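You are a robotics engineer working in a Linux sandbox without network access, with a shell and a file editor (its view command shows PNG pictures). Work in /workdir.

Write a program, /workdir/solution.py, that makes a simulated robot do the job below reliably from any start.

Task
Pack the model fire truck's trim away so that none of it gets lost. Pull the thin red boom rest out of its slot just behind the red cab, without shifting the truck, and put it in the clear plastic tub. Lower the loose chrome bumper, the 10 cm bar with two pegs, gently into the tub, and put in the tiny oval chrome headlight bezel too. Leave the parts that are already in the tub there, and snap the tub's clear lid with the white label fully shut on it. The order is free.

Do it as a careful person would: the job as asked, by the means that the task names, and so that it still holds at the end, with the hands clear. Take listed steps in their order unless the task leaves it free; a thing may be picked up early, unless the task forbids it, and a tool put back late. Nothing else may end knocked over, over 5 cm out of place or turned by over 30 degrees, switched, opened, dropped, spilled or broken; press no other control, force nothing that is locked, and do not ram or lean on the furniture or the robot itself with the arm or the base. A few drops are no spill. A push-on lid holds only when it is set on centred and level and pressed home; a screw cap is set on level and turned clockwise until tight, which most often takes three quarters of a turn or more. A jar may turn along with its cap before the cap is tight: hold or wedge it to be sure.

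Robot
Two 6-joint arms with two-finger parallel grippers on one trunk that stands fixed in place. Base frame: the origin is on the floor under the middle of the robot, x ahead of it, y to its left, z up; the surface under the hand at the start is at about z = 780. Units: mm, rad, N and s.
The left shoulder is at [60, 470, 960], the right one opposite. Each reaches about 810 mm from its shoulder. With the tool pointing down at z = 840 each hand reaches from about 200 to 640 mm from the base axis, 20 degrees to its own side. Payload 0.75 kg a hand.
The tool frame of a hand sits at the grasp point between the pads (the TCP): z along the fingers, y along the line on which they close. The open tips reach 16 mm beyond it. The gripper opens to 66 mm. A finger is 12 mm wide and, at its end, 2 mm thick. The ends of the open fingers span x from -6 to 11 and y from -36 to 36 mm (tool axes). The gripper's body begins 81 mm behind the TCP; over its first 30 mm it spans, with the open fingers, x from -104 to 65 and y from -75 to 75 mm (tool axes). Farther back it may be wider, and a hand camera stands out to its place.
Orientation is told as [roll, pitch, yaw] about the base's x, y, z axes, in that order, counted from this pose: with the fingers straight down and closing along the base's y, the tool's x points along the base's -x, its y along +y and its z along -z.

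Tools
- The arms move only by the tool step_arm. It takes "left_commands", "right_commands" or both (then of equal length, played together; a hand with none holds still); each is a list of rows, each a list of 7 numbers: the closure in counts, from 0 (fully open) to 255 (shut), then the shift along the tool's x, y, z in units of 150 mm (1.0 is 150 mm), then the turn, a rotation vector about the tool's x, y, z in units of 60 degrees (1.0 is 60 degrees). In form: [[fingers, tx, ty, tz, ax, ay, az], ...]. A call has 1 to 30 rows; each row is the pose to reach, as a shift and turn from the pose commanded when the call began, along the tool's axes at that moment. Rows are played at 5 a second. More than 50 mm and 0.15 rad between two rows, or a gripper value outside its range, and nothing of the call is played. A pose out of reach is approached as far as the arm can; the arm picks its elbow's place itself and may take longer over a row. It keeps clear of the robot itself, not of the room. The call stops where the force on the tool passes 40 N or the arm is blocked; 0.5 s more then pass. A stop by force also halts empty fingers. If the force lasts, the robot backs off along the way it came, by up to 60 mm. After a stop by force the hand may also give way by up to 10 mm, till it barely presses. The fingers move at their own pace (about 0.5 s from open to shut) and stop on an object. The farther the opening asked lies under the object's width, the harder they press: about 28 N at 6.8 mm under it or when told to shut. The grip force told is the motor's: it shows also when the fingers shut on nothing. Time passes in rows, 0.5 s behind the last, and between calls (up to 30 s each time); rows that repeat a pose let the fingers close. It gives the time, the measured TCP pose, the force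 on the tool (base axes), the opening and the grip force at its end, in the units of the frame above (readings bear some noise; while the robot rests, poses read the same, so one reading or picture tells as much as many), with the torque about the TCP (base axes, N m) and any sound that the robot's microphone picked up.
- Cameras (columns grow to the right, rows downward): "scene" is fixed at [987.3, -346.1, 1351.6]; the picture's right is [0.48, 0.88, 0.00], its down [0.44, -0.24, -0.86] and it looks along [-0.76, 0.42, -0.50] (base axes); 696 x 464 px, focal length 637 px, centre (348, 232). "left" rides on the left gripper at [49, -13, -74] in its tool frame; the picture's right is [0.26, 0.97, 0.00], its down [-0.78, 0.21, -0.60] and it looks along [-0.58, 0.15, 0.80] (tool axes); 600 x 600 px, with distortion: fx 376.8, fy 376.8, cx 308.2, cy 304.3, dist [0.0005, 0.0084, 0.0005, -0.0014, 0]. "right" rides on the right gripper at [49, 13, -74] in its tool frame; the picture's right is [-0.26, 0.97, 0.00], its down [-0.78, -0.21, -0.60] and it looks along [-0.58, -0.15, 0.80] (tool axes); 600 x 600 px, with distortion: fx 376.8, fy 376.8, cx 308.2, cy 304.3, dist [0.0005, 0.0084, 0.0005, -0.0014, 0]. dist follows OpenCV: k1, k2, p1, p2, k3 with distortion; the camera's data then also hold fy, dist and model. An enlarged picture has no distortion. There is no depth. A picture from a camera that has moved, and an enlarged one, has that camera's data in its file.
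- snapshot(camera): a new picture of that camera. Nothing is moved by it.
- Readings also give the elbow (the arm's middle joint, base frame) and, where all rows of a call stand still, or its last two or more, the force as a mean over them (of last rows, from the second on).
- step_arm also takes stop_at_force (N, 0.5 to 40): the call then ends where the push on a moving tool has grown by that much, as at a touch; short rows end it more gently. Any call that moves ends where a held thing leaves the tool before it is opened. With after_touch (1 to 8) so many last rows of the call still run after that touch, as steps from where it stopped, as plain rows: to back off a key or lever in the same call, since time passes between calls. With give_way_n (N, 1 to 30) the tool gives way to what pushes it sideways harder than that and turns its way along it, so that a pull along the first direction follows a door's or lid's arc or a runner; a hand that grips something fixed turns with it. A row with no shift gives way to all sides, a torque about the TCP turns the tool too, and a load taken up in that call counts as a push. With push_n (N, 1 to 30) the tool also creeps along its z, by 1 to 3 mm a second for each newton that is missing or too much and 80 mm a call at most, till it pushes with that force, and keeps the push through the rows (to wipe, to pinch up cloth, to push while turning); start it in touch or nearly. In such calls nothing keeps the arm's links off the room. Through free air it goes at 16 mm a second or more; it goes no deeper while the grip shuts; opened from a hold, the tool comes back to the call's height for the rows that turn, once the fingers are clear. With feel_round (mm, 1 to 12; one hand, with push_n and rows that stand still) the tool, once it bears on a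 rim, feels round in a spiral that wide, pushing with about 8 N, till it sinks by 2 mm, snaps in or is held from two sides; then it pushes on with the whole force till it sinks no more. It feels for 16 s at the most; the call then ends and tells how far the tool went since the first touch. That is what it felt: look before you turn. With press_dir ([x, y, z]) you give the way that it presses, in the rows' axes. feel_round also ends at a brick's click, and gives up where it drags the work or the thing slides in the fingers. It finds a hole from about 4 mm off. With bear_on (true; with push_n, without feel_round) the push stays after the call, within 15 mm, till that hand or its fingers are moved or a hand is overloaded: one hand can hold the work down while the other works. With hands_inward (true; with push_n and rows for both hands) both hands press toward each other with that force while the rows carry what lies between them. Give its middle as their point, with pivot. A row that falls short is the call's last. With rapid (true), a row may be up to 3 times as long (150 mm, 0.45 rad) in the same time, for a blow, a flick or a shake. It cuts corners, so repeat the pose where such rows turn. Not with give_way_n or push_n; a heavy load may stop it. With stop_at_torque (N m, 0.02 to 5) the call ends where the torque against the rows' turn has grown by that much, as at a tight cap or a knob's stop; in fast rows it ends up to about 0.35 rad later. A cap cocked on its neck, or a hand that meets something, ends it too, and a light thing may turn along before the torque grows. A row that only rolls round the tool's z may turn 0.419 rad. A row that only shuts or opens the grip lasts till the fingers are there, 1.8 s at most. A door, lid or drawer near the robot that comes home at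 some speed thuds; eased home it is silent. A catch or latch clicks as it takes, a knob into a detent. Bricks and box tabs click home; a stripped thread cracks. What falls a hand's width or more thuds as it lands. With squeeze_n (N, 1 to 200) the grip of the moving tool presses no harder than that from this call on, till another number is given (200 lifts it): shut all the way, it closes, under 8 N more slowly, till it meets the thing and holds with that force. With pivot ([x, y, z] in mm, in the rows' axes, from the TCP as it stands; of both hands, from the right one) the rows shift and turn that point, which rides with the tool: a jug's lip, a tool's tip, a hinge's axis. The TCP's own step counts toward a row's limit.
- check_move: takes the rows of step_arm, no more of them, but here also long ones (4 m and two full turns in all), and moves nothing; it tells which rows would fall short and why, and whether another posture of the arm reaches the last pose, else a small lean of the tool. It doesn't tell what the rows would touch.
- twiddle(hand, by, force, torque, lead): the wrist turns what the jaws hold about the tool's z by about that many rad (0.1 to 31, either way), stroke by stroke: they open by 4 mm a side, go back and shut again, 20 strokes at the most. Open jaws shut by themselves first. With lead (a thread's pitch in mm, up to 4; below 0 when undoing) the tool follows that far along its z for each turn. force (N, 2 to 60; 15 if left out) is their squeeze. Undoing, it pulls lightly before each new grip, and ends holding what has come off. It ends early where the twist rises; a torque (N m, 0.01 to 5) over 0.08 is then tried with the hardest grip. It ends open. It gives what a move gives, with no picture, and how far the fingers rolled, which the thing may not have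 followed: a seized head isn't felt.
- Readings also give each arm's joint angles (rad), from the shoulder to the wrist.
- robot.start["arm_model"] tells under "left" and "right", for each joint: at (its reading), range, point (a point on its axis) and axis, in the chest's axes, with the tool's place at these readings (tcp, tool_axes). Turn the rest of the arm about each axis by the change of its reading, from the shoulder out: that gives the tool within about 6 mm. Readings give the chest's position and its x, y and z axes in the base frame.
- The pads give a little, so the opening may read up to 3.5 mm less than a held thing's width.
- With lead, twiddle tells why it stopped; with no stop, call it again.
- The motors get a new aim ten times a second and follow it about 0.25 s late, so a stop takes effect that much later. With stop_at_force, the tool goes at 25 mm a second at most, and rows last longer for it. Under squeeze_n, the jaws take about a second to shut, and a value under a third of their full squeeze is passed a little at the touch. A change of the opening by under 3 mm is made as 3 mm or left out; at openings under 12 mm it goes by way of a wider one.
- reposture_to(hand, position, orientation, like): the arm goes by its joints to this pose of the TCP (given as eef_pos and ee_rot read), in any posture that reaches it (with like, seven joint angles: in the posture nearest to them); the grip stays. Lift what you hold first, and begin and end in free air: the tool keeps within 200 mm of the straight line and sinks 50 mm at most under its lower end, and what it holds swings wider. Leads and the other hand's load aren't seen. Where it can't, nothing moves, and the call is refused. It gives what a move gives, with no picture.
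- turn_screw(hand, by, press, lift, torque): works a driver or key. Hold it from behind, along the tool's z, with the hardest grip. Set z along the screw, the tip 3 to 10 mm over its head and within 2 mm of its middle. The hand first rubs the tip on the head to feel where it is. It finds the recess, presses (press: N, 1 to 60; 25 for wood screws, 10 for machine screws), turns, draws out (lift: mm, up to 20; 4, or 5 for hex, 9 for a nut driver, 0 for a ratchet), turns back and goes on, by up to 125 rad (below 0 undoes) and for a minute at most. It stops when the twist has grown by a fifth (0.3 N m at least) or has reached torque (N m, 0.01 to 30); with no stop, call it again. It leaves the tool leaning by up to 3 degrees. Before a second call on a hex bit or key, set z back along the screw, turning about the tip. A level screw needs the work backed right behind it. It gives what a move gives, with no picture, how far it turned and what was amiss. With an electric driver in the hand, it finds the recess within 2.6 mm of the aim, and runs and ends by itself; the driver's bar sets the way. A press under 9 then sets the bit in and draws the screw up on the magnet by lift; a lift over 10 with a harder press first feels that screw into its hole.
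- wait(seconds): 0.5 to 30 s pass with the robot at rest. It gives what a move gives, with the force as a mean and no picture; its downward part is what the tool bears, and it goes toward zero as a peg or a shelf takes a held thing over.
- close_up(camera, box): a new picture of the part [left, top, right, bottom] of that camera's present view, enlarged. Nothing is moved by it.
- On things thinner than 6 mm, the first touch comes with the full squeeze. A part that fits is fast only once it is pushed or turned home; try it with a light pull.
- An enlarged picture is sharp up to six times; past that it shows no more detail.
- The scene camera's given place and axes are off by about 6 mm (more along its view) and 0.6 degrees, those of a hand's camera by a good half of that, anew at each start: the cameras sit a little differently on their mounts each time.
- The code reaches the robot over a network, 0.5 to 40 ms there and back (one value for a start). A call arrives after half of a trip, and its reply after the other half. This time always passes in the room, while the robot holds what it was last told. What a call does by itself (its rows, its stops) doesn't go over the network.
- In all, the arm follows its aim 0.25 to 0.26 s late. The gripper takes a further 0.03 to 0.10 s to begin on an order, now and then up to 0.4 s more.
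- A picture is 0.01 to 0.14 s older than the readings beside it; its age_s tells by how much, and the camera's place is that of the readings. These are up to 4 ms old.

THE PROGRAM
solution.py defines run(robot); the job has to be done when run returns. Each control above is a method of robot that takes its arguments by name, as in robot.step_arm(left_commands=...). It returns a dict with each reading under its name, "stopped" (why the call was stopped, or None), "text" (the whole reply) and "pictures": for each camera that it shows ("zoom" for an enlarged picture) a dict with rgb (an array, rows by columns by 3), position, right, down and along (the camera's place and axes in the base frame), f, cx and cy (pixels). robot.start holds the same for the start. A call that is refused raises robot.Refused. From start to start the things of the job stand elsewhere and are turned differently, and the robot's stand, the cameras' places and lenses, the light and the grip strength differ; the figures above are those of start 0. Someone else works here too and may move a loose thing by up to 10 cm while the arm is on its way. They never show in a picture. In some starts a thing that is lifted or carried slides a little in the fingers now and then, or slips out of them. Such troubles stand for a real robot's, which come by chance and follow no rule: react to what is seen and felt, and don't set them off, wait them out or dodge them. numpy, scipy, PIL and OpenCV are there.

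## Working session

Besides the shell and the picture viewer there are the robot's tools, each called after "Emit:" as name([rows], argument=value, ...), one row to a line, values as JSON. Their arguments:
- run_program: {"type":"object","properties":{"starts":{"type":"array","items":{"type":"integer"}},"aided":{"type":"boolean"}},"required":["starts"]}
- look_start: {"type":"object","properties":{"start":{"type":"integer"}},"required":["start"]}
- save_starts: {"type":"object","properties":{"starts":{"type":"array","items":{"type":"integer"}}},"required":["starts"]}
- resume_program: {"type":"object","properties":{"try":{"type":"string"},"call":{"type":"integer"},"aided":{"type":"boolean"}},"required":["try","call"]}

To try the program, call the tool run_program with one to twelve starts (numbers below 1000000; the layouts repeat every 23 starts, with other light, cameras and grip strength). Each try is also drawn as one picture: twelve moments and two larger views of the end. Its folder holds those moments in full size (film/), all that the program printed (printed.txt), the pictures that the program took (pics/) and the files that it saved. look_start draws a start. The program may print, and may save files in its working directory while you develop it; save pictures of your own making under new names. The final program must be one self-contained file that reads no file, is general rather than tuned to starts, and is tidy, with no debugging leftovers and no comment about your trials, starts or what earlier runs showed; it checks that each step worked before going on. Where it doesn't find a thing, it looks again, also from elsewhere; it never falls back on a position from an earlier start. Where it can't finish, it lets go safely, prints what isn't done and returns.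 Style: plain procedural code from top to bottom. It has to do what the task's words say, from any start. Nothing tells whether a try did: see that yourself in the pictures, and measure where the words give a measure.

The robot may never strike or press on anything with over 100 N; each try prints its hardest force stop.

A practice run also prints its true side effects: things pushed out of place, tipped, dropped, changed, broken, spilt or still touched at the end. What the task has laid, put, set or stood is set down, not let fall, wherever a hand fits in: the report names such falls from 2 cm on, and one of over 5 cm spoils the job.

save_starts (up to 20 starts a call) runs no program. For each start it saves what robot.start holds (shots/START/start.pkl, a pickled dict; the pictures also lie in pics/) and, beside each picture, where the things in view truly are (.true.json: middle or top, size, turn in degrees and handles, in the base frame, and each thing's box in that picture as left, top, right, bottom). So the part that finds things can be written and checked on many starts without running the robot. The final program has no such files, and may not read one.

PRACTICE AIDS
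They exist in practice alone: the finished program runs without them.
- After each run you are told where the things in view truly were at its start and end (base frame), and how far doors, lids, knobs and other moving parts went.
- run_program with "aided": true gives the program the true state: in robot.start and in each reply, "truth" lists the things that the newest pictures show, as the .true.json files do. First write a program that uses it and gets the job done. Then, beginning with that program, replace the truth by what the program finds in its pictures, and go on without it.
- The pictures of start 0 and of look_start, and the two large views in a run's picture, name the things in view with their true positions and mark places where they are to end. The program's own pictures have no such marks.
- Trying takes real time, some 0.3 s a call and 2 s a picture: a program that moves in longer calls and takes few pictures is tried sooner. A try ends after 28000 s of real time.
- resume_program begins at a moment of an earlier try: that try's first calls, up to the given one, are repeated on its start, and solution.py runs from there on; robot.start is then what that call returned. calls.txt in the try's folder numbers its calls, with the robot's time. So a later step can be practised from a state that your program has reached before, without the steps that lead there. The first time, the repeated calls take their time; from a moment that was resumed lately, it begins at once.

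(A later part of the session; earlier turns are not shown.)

```bash
cd /workdir; ls; ls src dev; wc -l src/*.py; cat dev/build.sh
```

```text
__pycache__
dev
pics
runs
shots
solution.py
solution_035.py
src
src_035
src_before_tidy
start0
dev:
X0.pkl
X1.pkl
build.sh
cal.pkl
devlog.py
digest.py
drop.py
e50.py
ed.py
exp_a.py
exp_b.py
exp_c.py
exp_cal.py
exp_d.py
exp_e.py
exp_f.py
exp_fr.py
exp_g.py
exp_h.py
exp_i.py
exp_j.py
fing2.py
fingers.py
fit0.py
fit1.py
inhand.py
kin.py
lab.pkl
ld.py
lib0.py
m1.png
m2.png
mont.py
r18.png
r5.png
rimdrop.py
sol.py
sv.py
t1.py
t10.py
t11.py
t12.py
t13.py
t14.py
t15.py
t2.py
t20.py
t21.py
t22.py
t23.py
t24.py
t25.py
t26.py
t27.py
t3.py
t30.py
t31.py
t32.py
t33.py
t34.py
t35.py
t36.py
t37.py
t4.py
t40.py
t41.py
t42.py
t43.py
t44.py
t45.py
t46.py
t5.py
t6.py
t7.py
t8.py
t9.py
tab.py
trace.py
u.py

src:
10_geom.py
20_view.py
25_hand.py
30_rim.py
40_move.py
50_calib.py
60_parts.py
70_seek.py
75_plan.py
80_parts.py
85_lid.py
90_main.py
  157 src/10_geom.py
  130 src/20_view.py
   54 src/25_hand.py
  129 src/30_rim.py
  224 src/40_move.py
  157 src/50_calib.py
  117 src/60_parts.py
  119 src/70_seek.py
  127 src/75_plan.py
  299 src/80_parts.py
  208 src/85_lid.py
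   42 src/90_main.py
 1763 total
#!/bin/bash
# usage: build.sh [experiment.py ...]
cd /workdir
if [ -n "$1" ]; then (cat src/*.py dev/devlog.py; for f in "$@"; do cat dev/$f; done) > solution.py; else cat src/*.py > solution.py; fi
cat src/*.py dev/devlog.py > dev/sol.py
python3 -m py_compile solution.py && wc -l solution.py
```

```bash
cd /workdir; cat src/80_parts.py; diff -r src src_035 | head -300
```

```text
# ---------------------------------------------------------------- packing the parts

SLOT_TILT, PLATE = 47 * DEG, 3.0
STRIP_END = 26.0                # from the bumper's middle, as the hand that holds it sees it


def holding(arm):
    """Whether the fingers' opening still is that of their load; if not, the load is given up."""
    if arm.load and not 0.6 * arm.load.width < arm.opening < arm.load.width + 3.5:
        arm.load = None
    return arm.load is not None


def take(arm, name, place, width):
    """Shuts the fingers on a thing of about this width. Tells whether they hold it."""
    set_fingers(arm, 0.0, rows=6)
    if 0.45 * width < arm.opening < width + 4:
        arm.load = load_of(name, tool_now(arm), place, arm.opening)
    return holding(arm)


def let_go(arm, opening):
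    """Opens the fingers a little and draws them straight up."""
    set_fingers(arm, opening)
    arm.load = None
    now = tool_now(arm)
    move(arm, shifted(now, 12 * UP), step=4, rest=0, free=False)
    move(arm, shifted(now, max(30.0, TABLE + HOVER + 10 - apply(now, PADS)[2]) * UP), step=15)


def best_grasp(world, name, place):
    """The grasp that best suits both the picking up and the setting down in the tub; or None."""
    plans = []
    arms = arms_for(world, world.places["tub"][:3, 3])
    for (far, arm), (rank, grip) in product(enumerate(arms), enumerate(GRIPS[name])):
        for plan in sorted(grasps(world, arm, name, place, grip), key=lambda each: each.cost)[:4]:
            plan.cost += 20 * far + 9 * min(rank, 1)
            plans.append(plan)
    best = None
    for plan in sorted(plans, key=lambda each: each.cost):
        if not best or plan.cost < best.cost:
            spot = resting_place(world, plan.arm, load_of(name, plan.tool, place, plan.grip.width))
            plan.cost += spot[0] if spot else 100
            best = plan if not best or plan.cost < best.cost else best
    return best


def grip_lying(world, name, place):
    """Grips a part that lies at about this place, after a last look. Gives the arm that holds it, or None."""
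    for _ in range(4):
        plan = best_grasp(world, name, place)
        if not plan:
            return None
        view = look_from(world, plan.arm, hover_over(plan.tool))
        seen = confirm(world, view, name, place[:3, 3], (110, 110))
        if seen is None:
            return None
        arm, grip, planned = plan.arm, plan.grip, place
        turn = wrap(yaw_of(seen) - yaw_of(planned), LOOKS[name].turn)
        place = world.last_seen = flat_pose(*seen[:2, 3], yaw_of(planned) + turn)
        if np.linalg.norm(place[:2, 3] - planned[:2, 3]) < 4 and abs(turn) < 10 * DEG:
            set_fingers(arm, grip.opening)
            tool = place @ inverse(planned) @ plan.tool
            if arrive(arm, shifted(tool, 1.5 * UP), plan.way, tries=2, short=4.0):
                nudge(arm, (fingers_off(arm, tool)[2] + grip.depth - 2) * UP, step=2)
                if take(arm, name, place, grip.width):
                    arm.load.held[1, 3] = 0.0
                    return arm
            let_go(arm, grip.opening)
    return None


def slot_grasp(slot):
    """The tool pose that pinches the boom rest's near horn, slanting in from the front with the camera on top."""
    rotation = slot[:3, :3] @ rot_y(-SLOT_TILT) @ TOOL_DOWN @ rot_z(np.pi)
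    return pose(rotation, apply(slot, (-13.5, 0, HORN_TOP - 5)) - rotation @ PADS)


def see_slot(world, slot, back, up):
    """Looks along the boom rest from this far behind and above its grip. Gives the arm, and its pose or None."""
    arm = arms_for(world, slot[:3, 3])[0]
    tool = slot_grasp(slot)
    tool = shifted(tool, up * UP - back * slot[:3, 0] - arm.mount[1, 3] * tool[:3, 1])
    view = look_from(world, arm, tool)
    return arm, confirm(world, view, "boom rest in its slot", slot[:3, 3], (90, 130), np.arange(-30, 31, 5) * DEG)


def find_truck(world):
    """Notes where the boom rest stands on the truck, which is beside the cab's red roof. Tells whether it does."""
    for sweep in (None, *SURVEYS[1:]):
        if sweep:
            survey(world, *sweep)
        score, cab = max((matches(view, "cab", np.r_[650, view.camera[1, 3], TABLE], (130, 300), [0.0])[0]
                          for view in world.views), key=lambda match: match[0])
        for side in (-60, 60) if score > LOOKS["cab"].sure else ():
            slot = see_slot(world, shifted(cab, (18, side, 0)), 40, 90)[1]
            if slot is not None and 35 < np.linalg.norm(slot[:2, 3] - cab[:2, 3]) < 120:
                world.truck = slot
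                return True
    return False


def grip_in_slot(world):
    """Pinches the boom rest where it stands, after a last look. Gives the arm that holds it, or None."""
    for _ in range(3):
        planned = world.truck
        arm, slot = see_slot(world, planned, 35, 50)
        if slot is None:
            return None
        world.truck = slot
        if np.linalg.norm(slot[:2, 3] - planned[:2, 3]) < 4:
            set_fingers(arm, 14.0)
            tool = slot_grasp(slot)
            upright = slot @ pose(rot_x(np.pi / 2), (0, PLATE / 2, HORN_TOP - 18.2))
            way = unit(0.6 * slot[:3, 0] - 0.8 * UP)
            if arrive(arm, tool, way, tries=2) and take(arm, "boom rest", upright, PLATE):
                return arm
            let_go(arm, 14.0)
    return None


def carrying_height(arm, tool):
    """The TCP's height at which the load, held like this, passes over the tub."""
    lowest = apply(tool @ arm.load.held, hull_of(arm.load.name))[:, 2].min()
    return TABLE + HOVER + tool[2, 3] - lowest


def lift_off_table(world, arm, hull):
    """Slowly raises the load, which these points enclose, by a little and takes it out from under the tub's rim."""
    start, tub = tool_now(arm), world.places["tub"]
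    points = apply(start, np.vstack([apply(arm.load.held, hull), hand_points(arm.opening)[:4]]))
    depths = depth_inside(TUB_RIM, apply(inverse(tub), points))
    aside = unit((points[depths.argmax()] - tub[:3, 3]) * (1, 1, 0)) * np.clip(depths.max() + 18, 0, 25)
    move(arm, shifted(start, 10 * UP), shifted(start, 12 * UP + aside), step=4, rest=0, free=False)


def lift_clear(world, arm):
    """Lifts a part off the table, or straight out of its slot and away from the truck. Tells whether it is held."""
    start = tool_now(arm)
    if start[2, 3] < TABLE + HOVER:
        lift_off_table(world, arm, hull_of(arm.load.name))
    else:
        move(arm, shifted(start, 30 * UP), step=2.5, rest=0, free=False)
        if holding(arm):
            move(arm, shifted(start, 42 * UP), shifted(start, 42 * UP - 100 * world.truck[:3, 0]), step=12)
    return holding(arm)


def has_slid(arm):
    """Whether the bumper has slid along its length in the fingers; if so, its new place is noted.

    The tan strip on its top shows it: toward the camera, that ends against dark chrome."""
    if arm.load.name != "bumper" or abs(arm.load.held[0, 0]) < 0.7:
        return False
    view, side = snapshot(arm), np.sign(arm.load.held[0, 0])
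    along, across = np.meshgrid(np.arange(-24, 52, 0.5), np.linspace(-1, 3, 5))
    points = np.stack([side * along, across, np.full(along.shape, LOOKS["bumper"].face)], -1)
    colours = sample(view.rgb.astype(np.float32), project(view, apply(tool_now(arm) @ arm.load.held, points)))
    warmth = np.median(np.log((colours[..., 0] + 20) / (colours[..., 2] + 20)), 0)
    runs = np.lib.stride_tricks.sliding_window_view(warmth, 60)
    contrast = np.nan_to_num(runs[:, :54].min(1) - runs[:, 56:].max(1))
    slide = along[0, contrast.argmax() + 55] - STRIP_END
    if contrast.max() < 0.15 or abs(slide) < 2.5:
        return False
    arm.load.held = arm.load.held @ flat_pose(side * slide, 0, 0, 0)
    return True


def stow(world, arm):
    """Lifts the load, lowers it to a free spot of the tub's floor and lets go. Tells whether it got there.

    A load that this arm can't bring to the tub is to be put back nearer to it, for the other arm."""
    spot = resting_place(world, arm, arm.load)
    if not lift_clear(world, arm):
        return False
    if not spot:
        way = world.places["tub"][:3, 3] - levelled(arm.load.source)[:3, 3]
        arm.load.source = shifted(arm.load.source, unit(way) * np.clip(np.linalg.norm(way) - 190, 0, 120))
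        return False
    for _ in range(5):
        make_way(world, arm)
        if spot and tub_in_place(world):
            now, tool = tool_now(arm), world.places["tub"] @ spot[1]
            height = max(carrying_height(arm, each) for each in (now, tool))
            up, over = (shifted(each, max(height - each[2, 3], 0) * UP) for each in (now, tool))
            move(arm, up, up, over, step=20, rest=2)
            if holding(arm) and has_slid(arm):
                spot = resting_place(world, arm, arm.load)
                continue
            if holding(arm):
                arrive(arm, shifted(tool, UP), -UP, tries=1)
            if holding(arm) and abs(fingers_off(arm, tool)[2]) < 12 and tub_in_place(world):
                nudge(arm, -2.0 * UP, step=1.0)
                let_go(arm, arm.load.release)
                return True
            move(arm, over, step=12)
        if not (holding(arm) and inspect_tub(world) and holding(arm)):
            return False
        spot = resting_place(world, arm, arm.load)
    return False


def grip_where_seen(world, views, name):
    """Grips a part at one of the places where these pictures seem to show it. Gives the arm, or None."""
    for place in likely_places(world, views, name):
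        arm = grip_lying(world, name, place)
        if arm:
            return arm
    return None


def stray_patch(world, view, name):
    """The pose of the largest patch of the part's colour near its last place and in front of the truck; or None."""
    grid = plan_grid(shifted(world.last_seen, 12 * UP), (120, 120), 1.0)
    shown = ndimage.binary_closing(np.nan_to_num(LOOKS[name].cue(plan_picture(view, grid), 1.0)) > 0.5, iterations=2)
    shown &= lying_free(world, grid) & (grid[..., 0] > NEAREST)
    shown &= apply(inverse(world.truck), grid)[..., 0] < TRUCK_BOX[0, 0]
    labels, count = ndimage.label(ndimage.binary_opening(shown))
    points = max((grid[labels == k] for k in range(1, count + 1)), key=len, default=())
    if len(points) < 80:
        return None
    length = np.linalg.eigh(np.cov(points[:, :2].T))[1][:, 1]
    return flat_pose(*points[:, :2].mean(0), np.arctan2(length[1], length[0]))


def lay_flat(world, place):
    """Sweeps shut fingers across a part that has come to stand on edge or to lean on the tub."""
    for along, side in product((0, 12, -12, 24, -24, 36, -36), (1, -1)):
        stroke = 80 * side * place[:3, 1]
        arm, tool = fingertips_for(world, apply(place, (along, -30 * side, 10)), stroke)
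        fingers = np.vstack([apply(shifted(tool, share * stroke), hand_points(0.0)) for share in np.linspace(0, 1, 9)])
        if np.isfinite(strain(arm, tool)) and clearance(world, fingers) > 1:
            make_way(world, arm)
            travel(arm, shifted(tool, HOVER * UP))
            set_fingers(arm, 0.0)
            move(arm, tool, shifted(tool, stroke), shifted(tool, stroke + HOVER * UP), step=8)
            return


def pick(world, name):
    """Grips the part: where it was last seen, else wherever a new search shows it. Gives the arm, or None."""
    arm = None
    if name == "boom rest":
        arm = grip_in_slot(world)
        if not arm and world.last_seen is None and find_truck(world):
            arm = grip_in_slot(world)
    elif world.last_seen is None:
        arm = grip_where_seen(world, world.first_views, name)
    for turn in (0, 70, -70, 0):
        if not arm and world.last_seen is not None:
            place = world.last_seen[:3, 3]
            view = look_down(world, arms_for(world, place)[0], place, 340, turn * DEG)
            arm = view and grip_where_seen(world, [view], name)
            if view and not arm and name == "bumper":
                arm = grip_where_seen(world, [view], "bumper on its front")
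            patch = stray_patch(world, view, name) if view and turn and not arm and name != "bezel" else None
            if patch is not None:
                lay_flat(world, patch)
    for sweep in SURVEYS:
        if not arm:
            survey(world, *sweep)
            arm = grip_where_seen(world, world.views, name)
    return arm


def pack(world, name):
    """Puts one part into the tub. Tells whether it is then seen there."""
    before = ndimage.binary_dilation(world.taken, iterations=3)

    def seen_in_tub():
        return inspect_tub(world) and np.sum(world.taken & ~before) > 50

    world.last_seen = None
    for _ in range(6):
        arm = pick(world, name)
        if not arm:
            break
        stowed = stow(world, arm)
        world.last_seen = levelled(tool_now(arm))
        put_back(world, arm)
        if stowed and seen_in_tub():
            return True
    return world.last_seen is not None and seen_in_tub()


def put_back(world, arm):
    """Sets a load that is still in the hand down where it came from, or, if that was the truck, on the table."""
    if holding(arm):
        tool = arm.load.source @ inverse(arm.load.held)
        if tilt_of(arm.load.source) > 45 * DEG:
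            tool[:2, 3] = 400, SHOULDER[arm.hand][1]
            tool = shifted(tool, (TABLE - apply(tool @ arm.load.held, hull_of(arm.load.name))[:, 2].min()) * UP)
        make_way(world, arm)
        travel(arm, shifted(tool, RUN_UP * UP), max(tool[2, 3] + RUN_UP, tool_now(arm)[2, 3]), step=20)
        arrive(arm, tool, -UP, tries=1)
        world.last_seen = levelled(tool)
        let_go(arm, arm.load.release)
diff -r src/60_parts.py src_035/60_parts.py
41c41
< def look(shapes, face, cue, turn, step, sure, bulk=None):
---
> def look(shapes, face, cue, turn, step, sure):
44,45c44
<     They are sought in cells of `step` mm, and a score over `sure` in an enlarged picture proves them.
<     bulk is the room that the thing takes, where that is more than shows."""
---
>     They are sought in cells of `step` mm, and a score over `sure` in an enlarged picture proves them."""
47c46
<                            bulk=bulk or shapes, radius=np.linalg.norm(np.vstack(shapes), axis=1).max())
---
>                            radius=np.linalg.norm(np.vstack(shapes), axis=1).max())
54,55d52
<     "bumper on its front": look([box(-47, 47, -5, 5)], 9.0, chromeness, 180, 1.5, 0.5,
<                                 [mirrored([(38, -17), (48, -5), (48, 5), (38, 17)])]),
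diff -r src/75_plan.py src_035/75_plan.py
18d17
<          "bumper on its front": (grip_of(10.0, 36.0, depth=2.0),),
74c73
<                      for shape in thing.bulk])
---
>                      for shape in thing.shapes])
diff -r src/80_parts.py src_035/80_parts.py
6d5
< STRIP_END = 26.0                # from the bumper's middle, as the hand that holds it sees it
151,170d149
< def has_slid(arm):
<     """Whether the bumper has slid along its length in the fingers; if so, its new place is noted.
< 
<     The tan strip on its top shows it: toward the camera, that ends against dark chrome."""
<     if arm.load.name != "bumper" or abs(arm.load.held[0, 0]) < 0.7:
<         return False
<     view, side = snapshot(arm), np.sign(arm.load.held[0, 0])
<     along, across = np.meshgrid(np.arange(-24, 52, 0.5), np.linspace(-1, 3, 5))
<     points = np.stack([side * along, across, np.full(along.shape, LOOKS["bumper"].face)], -1)
<     colours = sample(view.rgb.astype(np.float32), project(view, apply(tool_now(arm) @ arm.load.held, points)))
<     warmth = np.median(np.log((colours[..., 0] + 20) / (colours[..., 2] + 20)), 0)
<     runs = np.lib.stride_tricks.sliding_window_view(warmth, 60)
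<     contrast = np.nan_to_num(runs[:, :54].min(1) - runs[:, 56:].max(1))
<     slide = along[0, contrast.argmax() + 55] - STRIP_END
<     if contrast.max() < 0.15 or abs(slide) < 2.5:
<         return False
<     arm.load.held = arm.load.held @ flat_pose(side * slide, 0, 0, 0)
<     return True
< 
< 
182c161
<     for _ in range(5):
---
>     for _ in range(3):
188,191c167
<             move(arm, up, up, over, step=20, rest=2)
<             if holding(arm) and has_slid(arm):
<                 spot = resting_place(world, arm, arm.load)
<                 continue
---
>             move(arm, up, up, over, over, shifted(tool, (RUN_UP + 1) * UP), step=20)
198d173
<             move(arm, over, step=12)
256,257d230
<             if view and not arm and name == "bumper":
<                 arm = grip_where_seen(world, [view], "bumper on its front")
```

```bash
cd /workdir; cp solution_035.py solution.py; cat dev/t45.py; cat dev/ld.py; cat dev/trace.py; cat dev/devlog.py
```

```text
from ld import *
import sol,sys
for run in sys.argv[1:]:
    R=loadrun(run); o=[]
    for e in R.L:
        if e['tag']=='inhand' and e['name']=='bumper':
            v=mkview(e); arm=v.arm; arm.q=v.q; sol.snapshot=lambda a:v; r=[]
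            for s in (0,-18,-8,5,15):
                arm.load=SimpleNamespace(name='bumper',held=e['held']@flat_pose(s,0,0,0))
                r.append('%s%.1f'%('T' if has_slid(arm) else 'F',(inverse(e['held'])@arm.load.held)[0,3]))
            o.append(' '.join(r))
    print(run,' | '.join(o))
from sol import *
import glob,time
np.set_printoptions(precision=2,suppress=True,linewidth=200)
def load(path): return pickle.load(open(f'/workdir/runs/{path}/log.pkl','rb'))
def mkarm(hand): return SimpleNamespace(hand=hand,mount=nominal_mount(hand),errors=np.zeros(9),mount_known=True)
def mkview(e,arm=None):
    v=SimpleNamespace(**e['view']); v.shade=None
    if arm is None:
        arm=mkarm(e['hand']); arm.mount=e['mount']; arm.errors=e['errors']
    v.camera=true_tool(arm,v.q)@arm.mount
    v.arm=arm
    return v
def loadrun(path):
    L=load(path); S=[e for e in L if e['tag']=='state'][-1]
    arms={h:SimpleNamespace(**a) for h,a in S['arms'].items()}
    V=[]
    for e in L:
        if 'view' in e: v=mkview(e,arms[e['hand']]); v.tag=e['tag']; V.append(v)
    return SimpleNamespace(L=L,S=S,arms=arms,V=V,truth=S['truth'],places=S['places'])
def save(name,im): cv2.imwrite(name,np.nan_to_num(im)[...,::-1].clip(0,255).astype(np.uint8) if im.ndim==3 else im)
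def tile(ims,cols,size=None):
    if size: ims=[cv2.resize(np.nan_to_num(i),(size,int(size*i.shape[0]/i.shape[1])),interpolation=cv2.INTER_AREA) for i in ims]
    ims=[np.dstack([i]*3) if i.ndim==2 else i for i in ims]
    h=max(i.shape[0] for i in ims); w=max(i.shape[1] for i in ims)
    ims=[np.pad(np.nan_to_num(i),((0,h-i.shape[0]),(0,w-i.shape[1]),(0,0))) for i in ims]
    while len(ims)%cols: ims.append(ims[0]*0)
    return np.vstack([np.hstack(ims[i:i+cols]) for i in range(0,len(ims),cols)])
def dots(im,px,col=(255,0,0),r=1):
    for p in np.asarray(px).reshape(-1,2): cv2.circle(im,(int(round(p[0])),int(round(p[1]))),r,col,-1)
def text(im,s,at=(4,16),col=(255,255,0),sc=.5): cv2.putText(im,s,at,0,sc,col,1,cv2.LINE_AA)
def ray(v,px):
    d=np.r_[(np.array(px,float)-v.centre)/v.focal,1]; return v.camera[:3,3],unit(v.camera[:3,:3]@d)
def tri(obs):
    A=np.zeros((3,3)); b=np.zeros(3)
    for v,px in obs:
        o,d=ray(v,px); M=np.eye(3)-np.outer(d,d); A+=M; b+=M@o
    p=np.linalg.solve(A,b); return p,np.array([np.linalg.norm(np.cross(p-ray(v,px)[0],ray(v,px)[1])) for v,px in obs])


# ---- tracing (development only)
import functools
SPY=[None]; WORLD=[None]; DEPTH=[0]
def brief(x):
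    if isinstance(x,np.ndarray):
        if x.shape==(4,4): return '<%.1f %.1f %.1f y%.1f t%.1f>'%(*x[:3,3],yaw_of(x)/DEG,min(tilt_of(x),np.pi-tilt_of(x))/DEG)
        return str(np.round(x,1)) if x.size<8 else 'arr'
    if isinstance(x,SimpleNamespace): return getattr(x,'hand',None) or ('view' if hasattr(x,'rgb') else '%s c%.1f w%.0f %s %s'%(x.arm.hand,x.cost,x.grip.width,brief(x.tool),brief(x.way)) if hasattr(x,'way') else '' if hasattr(x,'places') else 'fit%s %.2f'%(np.round(x.support,2),x.in_view) if hasattr(x,'support') else 'ns')
    if isinstance(x,(tuple,list)): return '('+' '.join(brief(y) for y in x[:4])+')'
    if isinstance(x,(float,np.floating)): return '%.2f'%x
    return str(x)
def out(*a): LINES.append('%4d %5.0fs '%(SPY[0].n,SPY[0].t)+' '*DEPTH[0]+' '.join(str(x) for x in a))
LINES=[]
def traced(name,after=None,args=True):
    f=globals()[name]
    def g(*a,**k):
        if a and hasattr(a[0],'places'): WORLD[0]=a[0]
        old=TAG[0]; TAG[0]=name if name in TAGGED else old; DEPTH[0]+=1
        try: r=f(*a,**k)
        finally: DEPTH[0]-=1; TAG[0]=old
        out(name,' '.join(brief(x) for x in a) if args else '','->',brief(r),after(r,*a) if after else '')
        return r
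    globals()[name]=g
TAGGED={'survey','calibrate','find_ring','inspect_tub','grip_lying','grip_in_slot','find_truck','stow','grip_lid','set_lid_on','lid_on_tub','pick'}
def tip(arm): return 'tip %s open %.1f F %s'%(np.round(apply(tool_now(arm),PADS),1),arm.opening,np.round(arm.force))
for n in('survey','calibrate','find_ring','find_truck','likely_places','confirm','match_closely','best_grasp','grip_lying','grip_in_slot','stow','pick','pack','best_pinch','grip_lid','set_lid_on','lid_on_tub','press_lid','centre_lid','snap_shut','tub_in_place','stray_patch','lay_flat','carry_lid','tub_off_from_afar','shut_tub','lift_clear'): traced(n)
traced('refit_ring',lambda r,w,v,n:brief(w.places[n]))
traced('inspect_tub',lambda r,w:(brief(w.afar_error),int(w.taken.sum()) if w.taken is not None else '',keep('taken',taken=w.taken,tub=w.places['tub'])))
traced('take',lambda r,a,*x:tip(a)); traced('let_go',lambda r,a,*x:tip(a))
traced('arrive',lambda r,a,g,*x:'off %s F %s'%(np.round(fingers_off(a,g),1),np.round(a.force)))
traced('bear_down',lambda r,a,*x:tip(a))
traced('see_lid',lambda r,*x:brief(inverse(WORLD[0].places['tub'])@r) if r is not None else '')
_from_afar=from_afar
def from_afar(*a):
    v=_from_afar(*a); keep('afar',rgb=v.rgb,plain={k:x for k,x in vars(v).items() if k not in('shade','rgb')},tub=WORLD[0].places['tub'],mark=WORLD[0].afar_error); return v
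_fit_tub=fit_tub
def fit_tub(view,guess,slack=LOOSE,reach=8.0):
    r=_fit_tub(view,guess,slack,reach)
    if slack is FIXED and r.support.min()<0.7: out('tub there?',brief(r))
    return r
WATCH=('chrome bumper','headlight bezel','boom rest','parts tub','tub lid','model fire truck')
class Spy2:
    def __init__(s,r): s.r=r; s.start=r.start; s.Refused=r.Refused; TRUTH.update(truth_of(r.start)); s.n=0; s.t=0; SPY[0]=s
    def __getattr__(s,k):
        f=getattr(s.r,k)
        def g(**kw):
            x=f(**kw); s.n+=1
            if isinstance(x,dict):
                s.t=x.get('time_s',s.t)
                for n,t in truth_of(x).items():
                    o=TRUTH.get(n)
                    if n in WATCH and k!='step_arm' and o and (np.abs(np.subtract(o['centre'],t['centre'])).max()>1.5 or abs(o['yaw']-t['yaw'])>2): out('   TRUTH',n,t['centre'],t['yaw'],t['tilt']); TRUTH[n]=t
                    elif not o: TRUTH[n]=t
                if k=='step_arm':
                    extra=[l for l in x['text'].split('\n') if any(w in l.lower() for w in('sound','reach','click','thud','short','slid','heard'))]
                    if x['stopped'] or extra: out('   !! stopped',x['stopped'],extra)
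            return x
        return g
_run=run
def run(robot):
    try: _run(Spy2(robot))
    finally:
        open('trace.txt','w').write('\n'.join(LINES)+'\n')
        if WORLD[0]: keep('state',**state(WORLD[0]))
        dump(); print('\n'.join(l[:150] for l in LINES if '!!' in l)[-600:])


import pickle,time
np.set_printoptions(precision=1,suppress=True,linewidth=200)
LOG=[]
def keep(tag,**kw): LOG.append(dict(tag=tag,**kw))
def keep_view(tag,v,**kw):
    keep(tag,view={k:x for k,x in vars(v).items() if k not in('arm','shade')},hand=v.arm.hand,mount=v.arm.mount.copy(),errors=v.arm.errors.copy(),**kw)
def dump(): pickle.dump(LOG,open('log.pkl','wb'))
def truth_of(reply):
    return {t['name']:t for t in reply.get('truth',[])}
def truth_pose(t,z=TABLE,quarter=np.pi/2): return flat_pose(t['centre'][0],t['centre'][1],t['yaw']*DEG+quarter,z)
def err6(a,b): return difference(a,b)*np.r_[[1/DEG]*3,1,1,1]
def xyy(f): return np.r_[f[:3,3],yaw_of(f)/DEG]
TAG=['']; TRUTH={}
_view_of=view_of
def view_of(arm,picture):
    v=_view_of(arm,picture); keep_view(TAG[0],v,n=len(LOG)); return v
class Spy:
    def __init__(s,r): s.r=r; s.start=r.start; s.Refused=r.Refused; TRUTH.update(truth_of(r.start)); s.n=0
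    def __getattr__(s,k):
        f=getattr(s.r,k)
        def g(**kw):
            x=f(**kw); s.n+=1
            if isinstance(x,dict):
                TRUTH.update(truth_of(x))
                if k=='step_arm':
                    extra=[l for l in x['text'].split('\n') if any(w in l.lower() for w in('sound','reach','click','thud','short','slid','heard'))]
                    if x['stopped'] or extra: print('   [call',s.n,'stopped',x['stopped'],extra,']')
            return x
        return g
def new_world(robot): return SimpleNamespace(robot=robot,arms={h:new_arm(robot,h) for h in SHOULDER},places={},sightings=[])
def state(w):
    return dict(places=w.places,arms={h:{k:v for k,v in vars(a).items() if k not in('robot','reply')} for h,a in w.arms.items()},truth=dict(TRUTH))
def save_state(w,name='state.pkl'): pickle.dump(state(w),open(name,'wb'))
def restore(robot,path):
    w=new_world(robot); s=pickle.load(open(path,'rb')); w.places=s['places']
    for k,v in s['truth'].items(): TRUTH.setdefault(k,v)
    for h,a in w.arms.items(): vars(a).update(s['arms'][h])
    return w
def scene_zoom(robot,P,half):
    p=robot.start['pictures'].get('scene') or SCENE[0]
    d=np.array(P)-p['position']; z=d@np.array(p['along']); u=p['cx']+p['f']*(d@np.array(p['right']))/z; v=p['cy']+p['f']*(d@np.array(p['down']))/z
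    s=half*p['f']/z; u=np.clip(u,s*1.5,696-s*1.5); v=np.clip(v,s,464-s)
    keep('scene',rgb=robot.close_up(camera='scene',box=[int(u-s*1.5),int(v-s),int(u+s*1.5),int(v+s)])['pictures']['zoom']['rgb'])
SCENE=[dict(position=np.array([987.3,-346.1,1351.6]),right=[0.48,0.88,0],down=[.44,-.24,-.86],along=[-.76,.42,-.5],f=637,cx=348,cy=232)]
def show(*names):
    for n in names: t=TRUTH.get(n); print('     truth',n,t and (t['centre'],t['yaw'],t['tilt'],t['foot_top_z']))
def rd(arm,s=''): print(s,'tip',apply(tool_now(arm),PADS),'F',arm.force,'open',arm.opening,'grip',arm.reply[arm.hand+'_grasp_force'])
def resume_world(robot,path):
    S=[e for e in pickle.load(open(f'/workdir/runs/{path}/log.pkl','rb')) if e['tag']=='state'][-1]
    w=new_world(robot); w.places=dict(S['places']); w.last_seen={}; w.views=[]; w.truck=flat_pose(638,53+S['truth']['boom rest']['centre'][1]*0,0); w.taken=None
    for k,v in S['truth'].items(): TRUTH.setdefault(k,v)
    for h,a in w.arms.items():
        s=S['arms'][h]; a.errors,a.mount,a.mount_known=s['errors'],s['mount'],True
        a.grip=255*(1-a.opening/66) if a.opening>20 else 255.0
    return w
_take_readings=take_readings
def take_readings(arm,reply):
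    _take_readings(arm,reply); arm.force=np.array(reply[arm.hand+"_wrist_force"],float); arm.reply=reply
```

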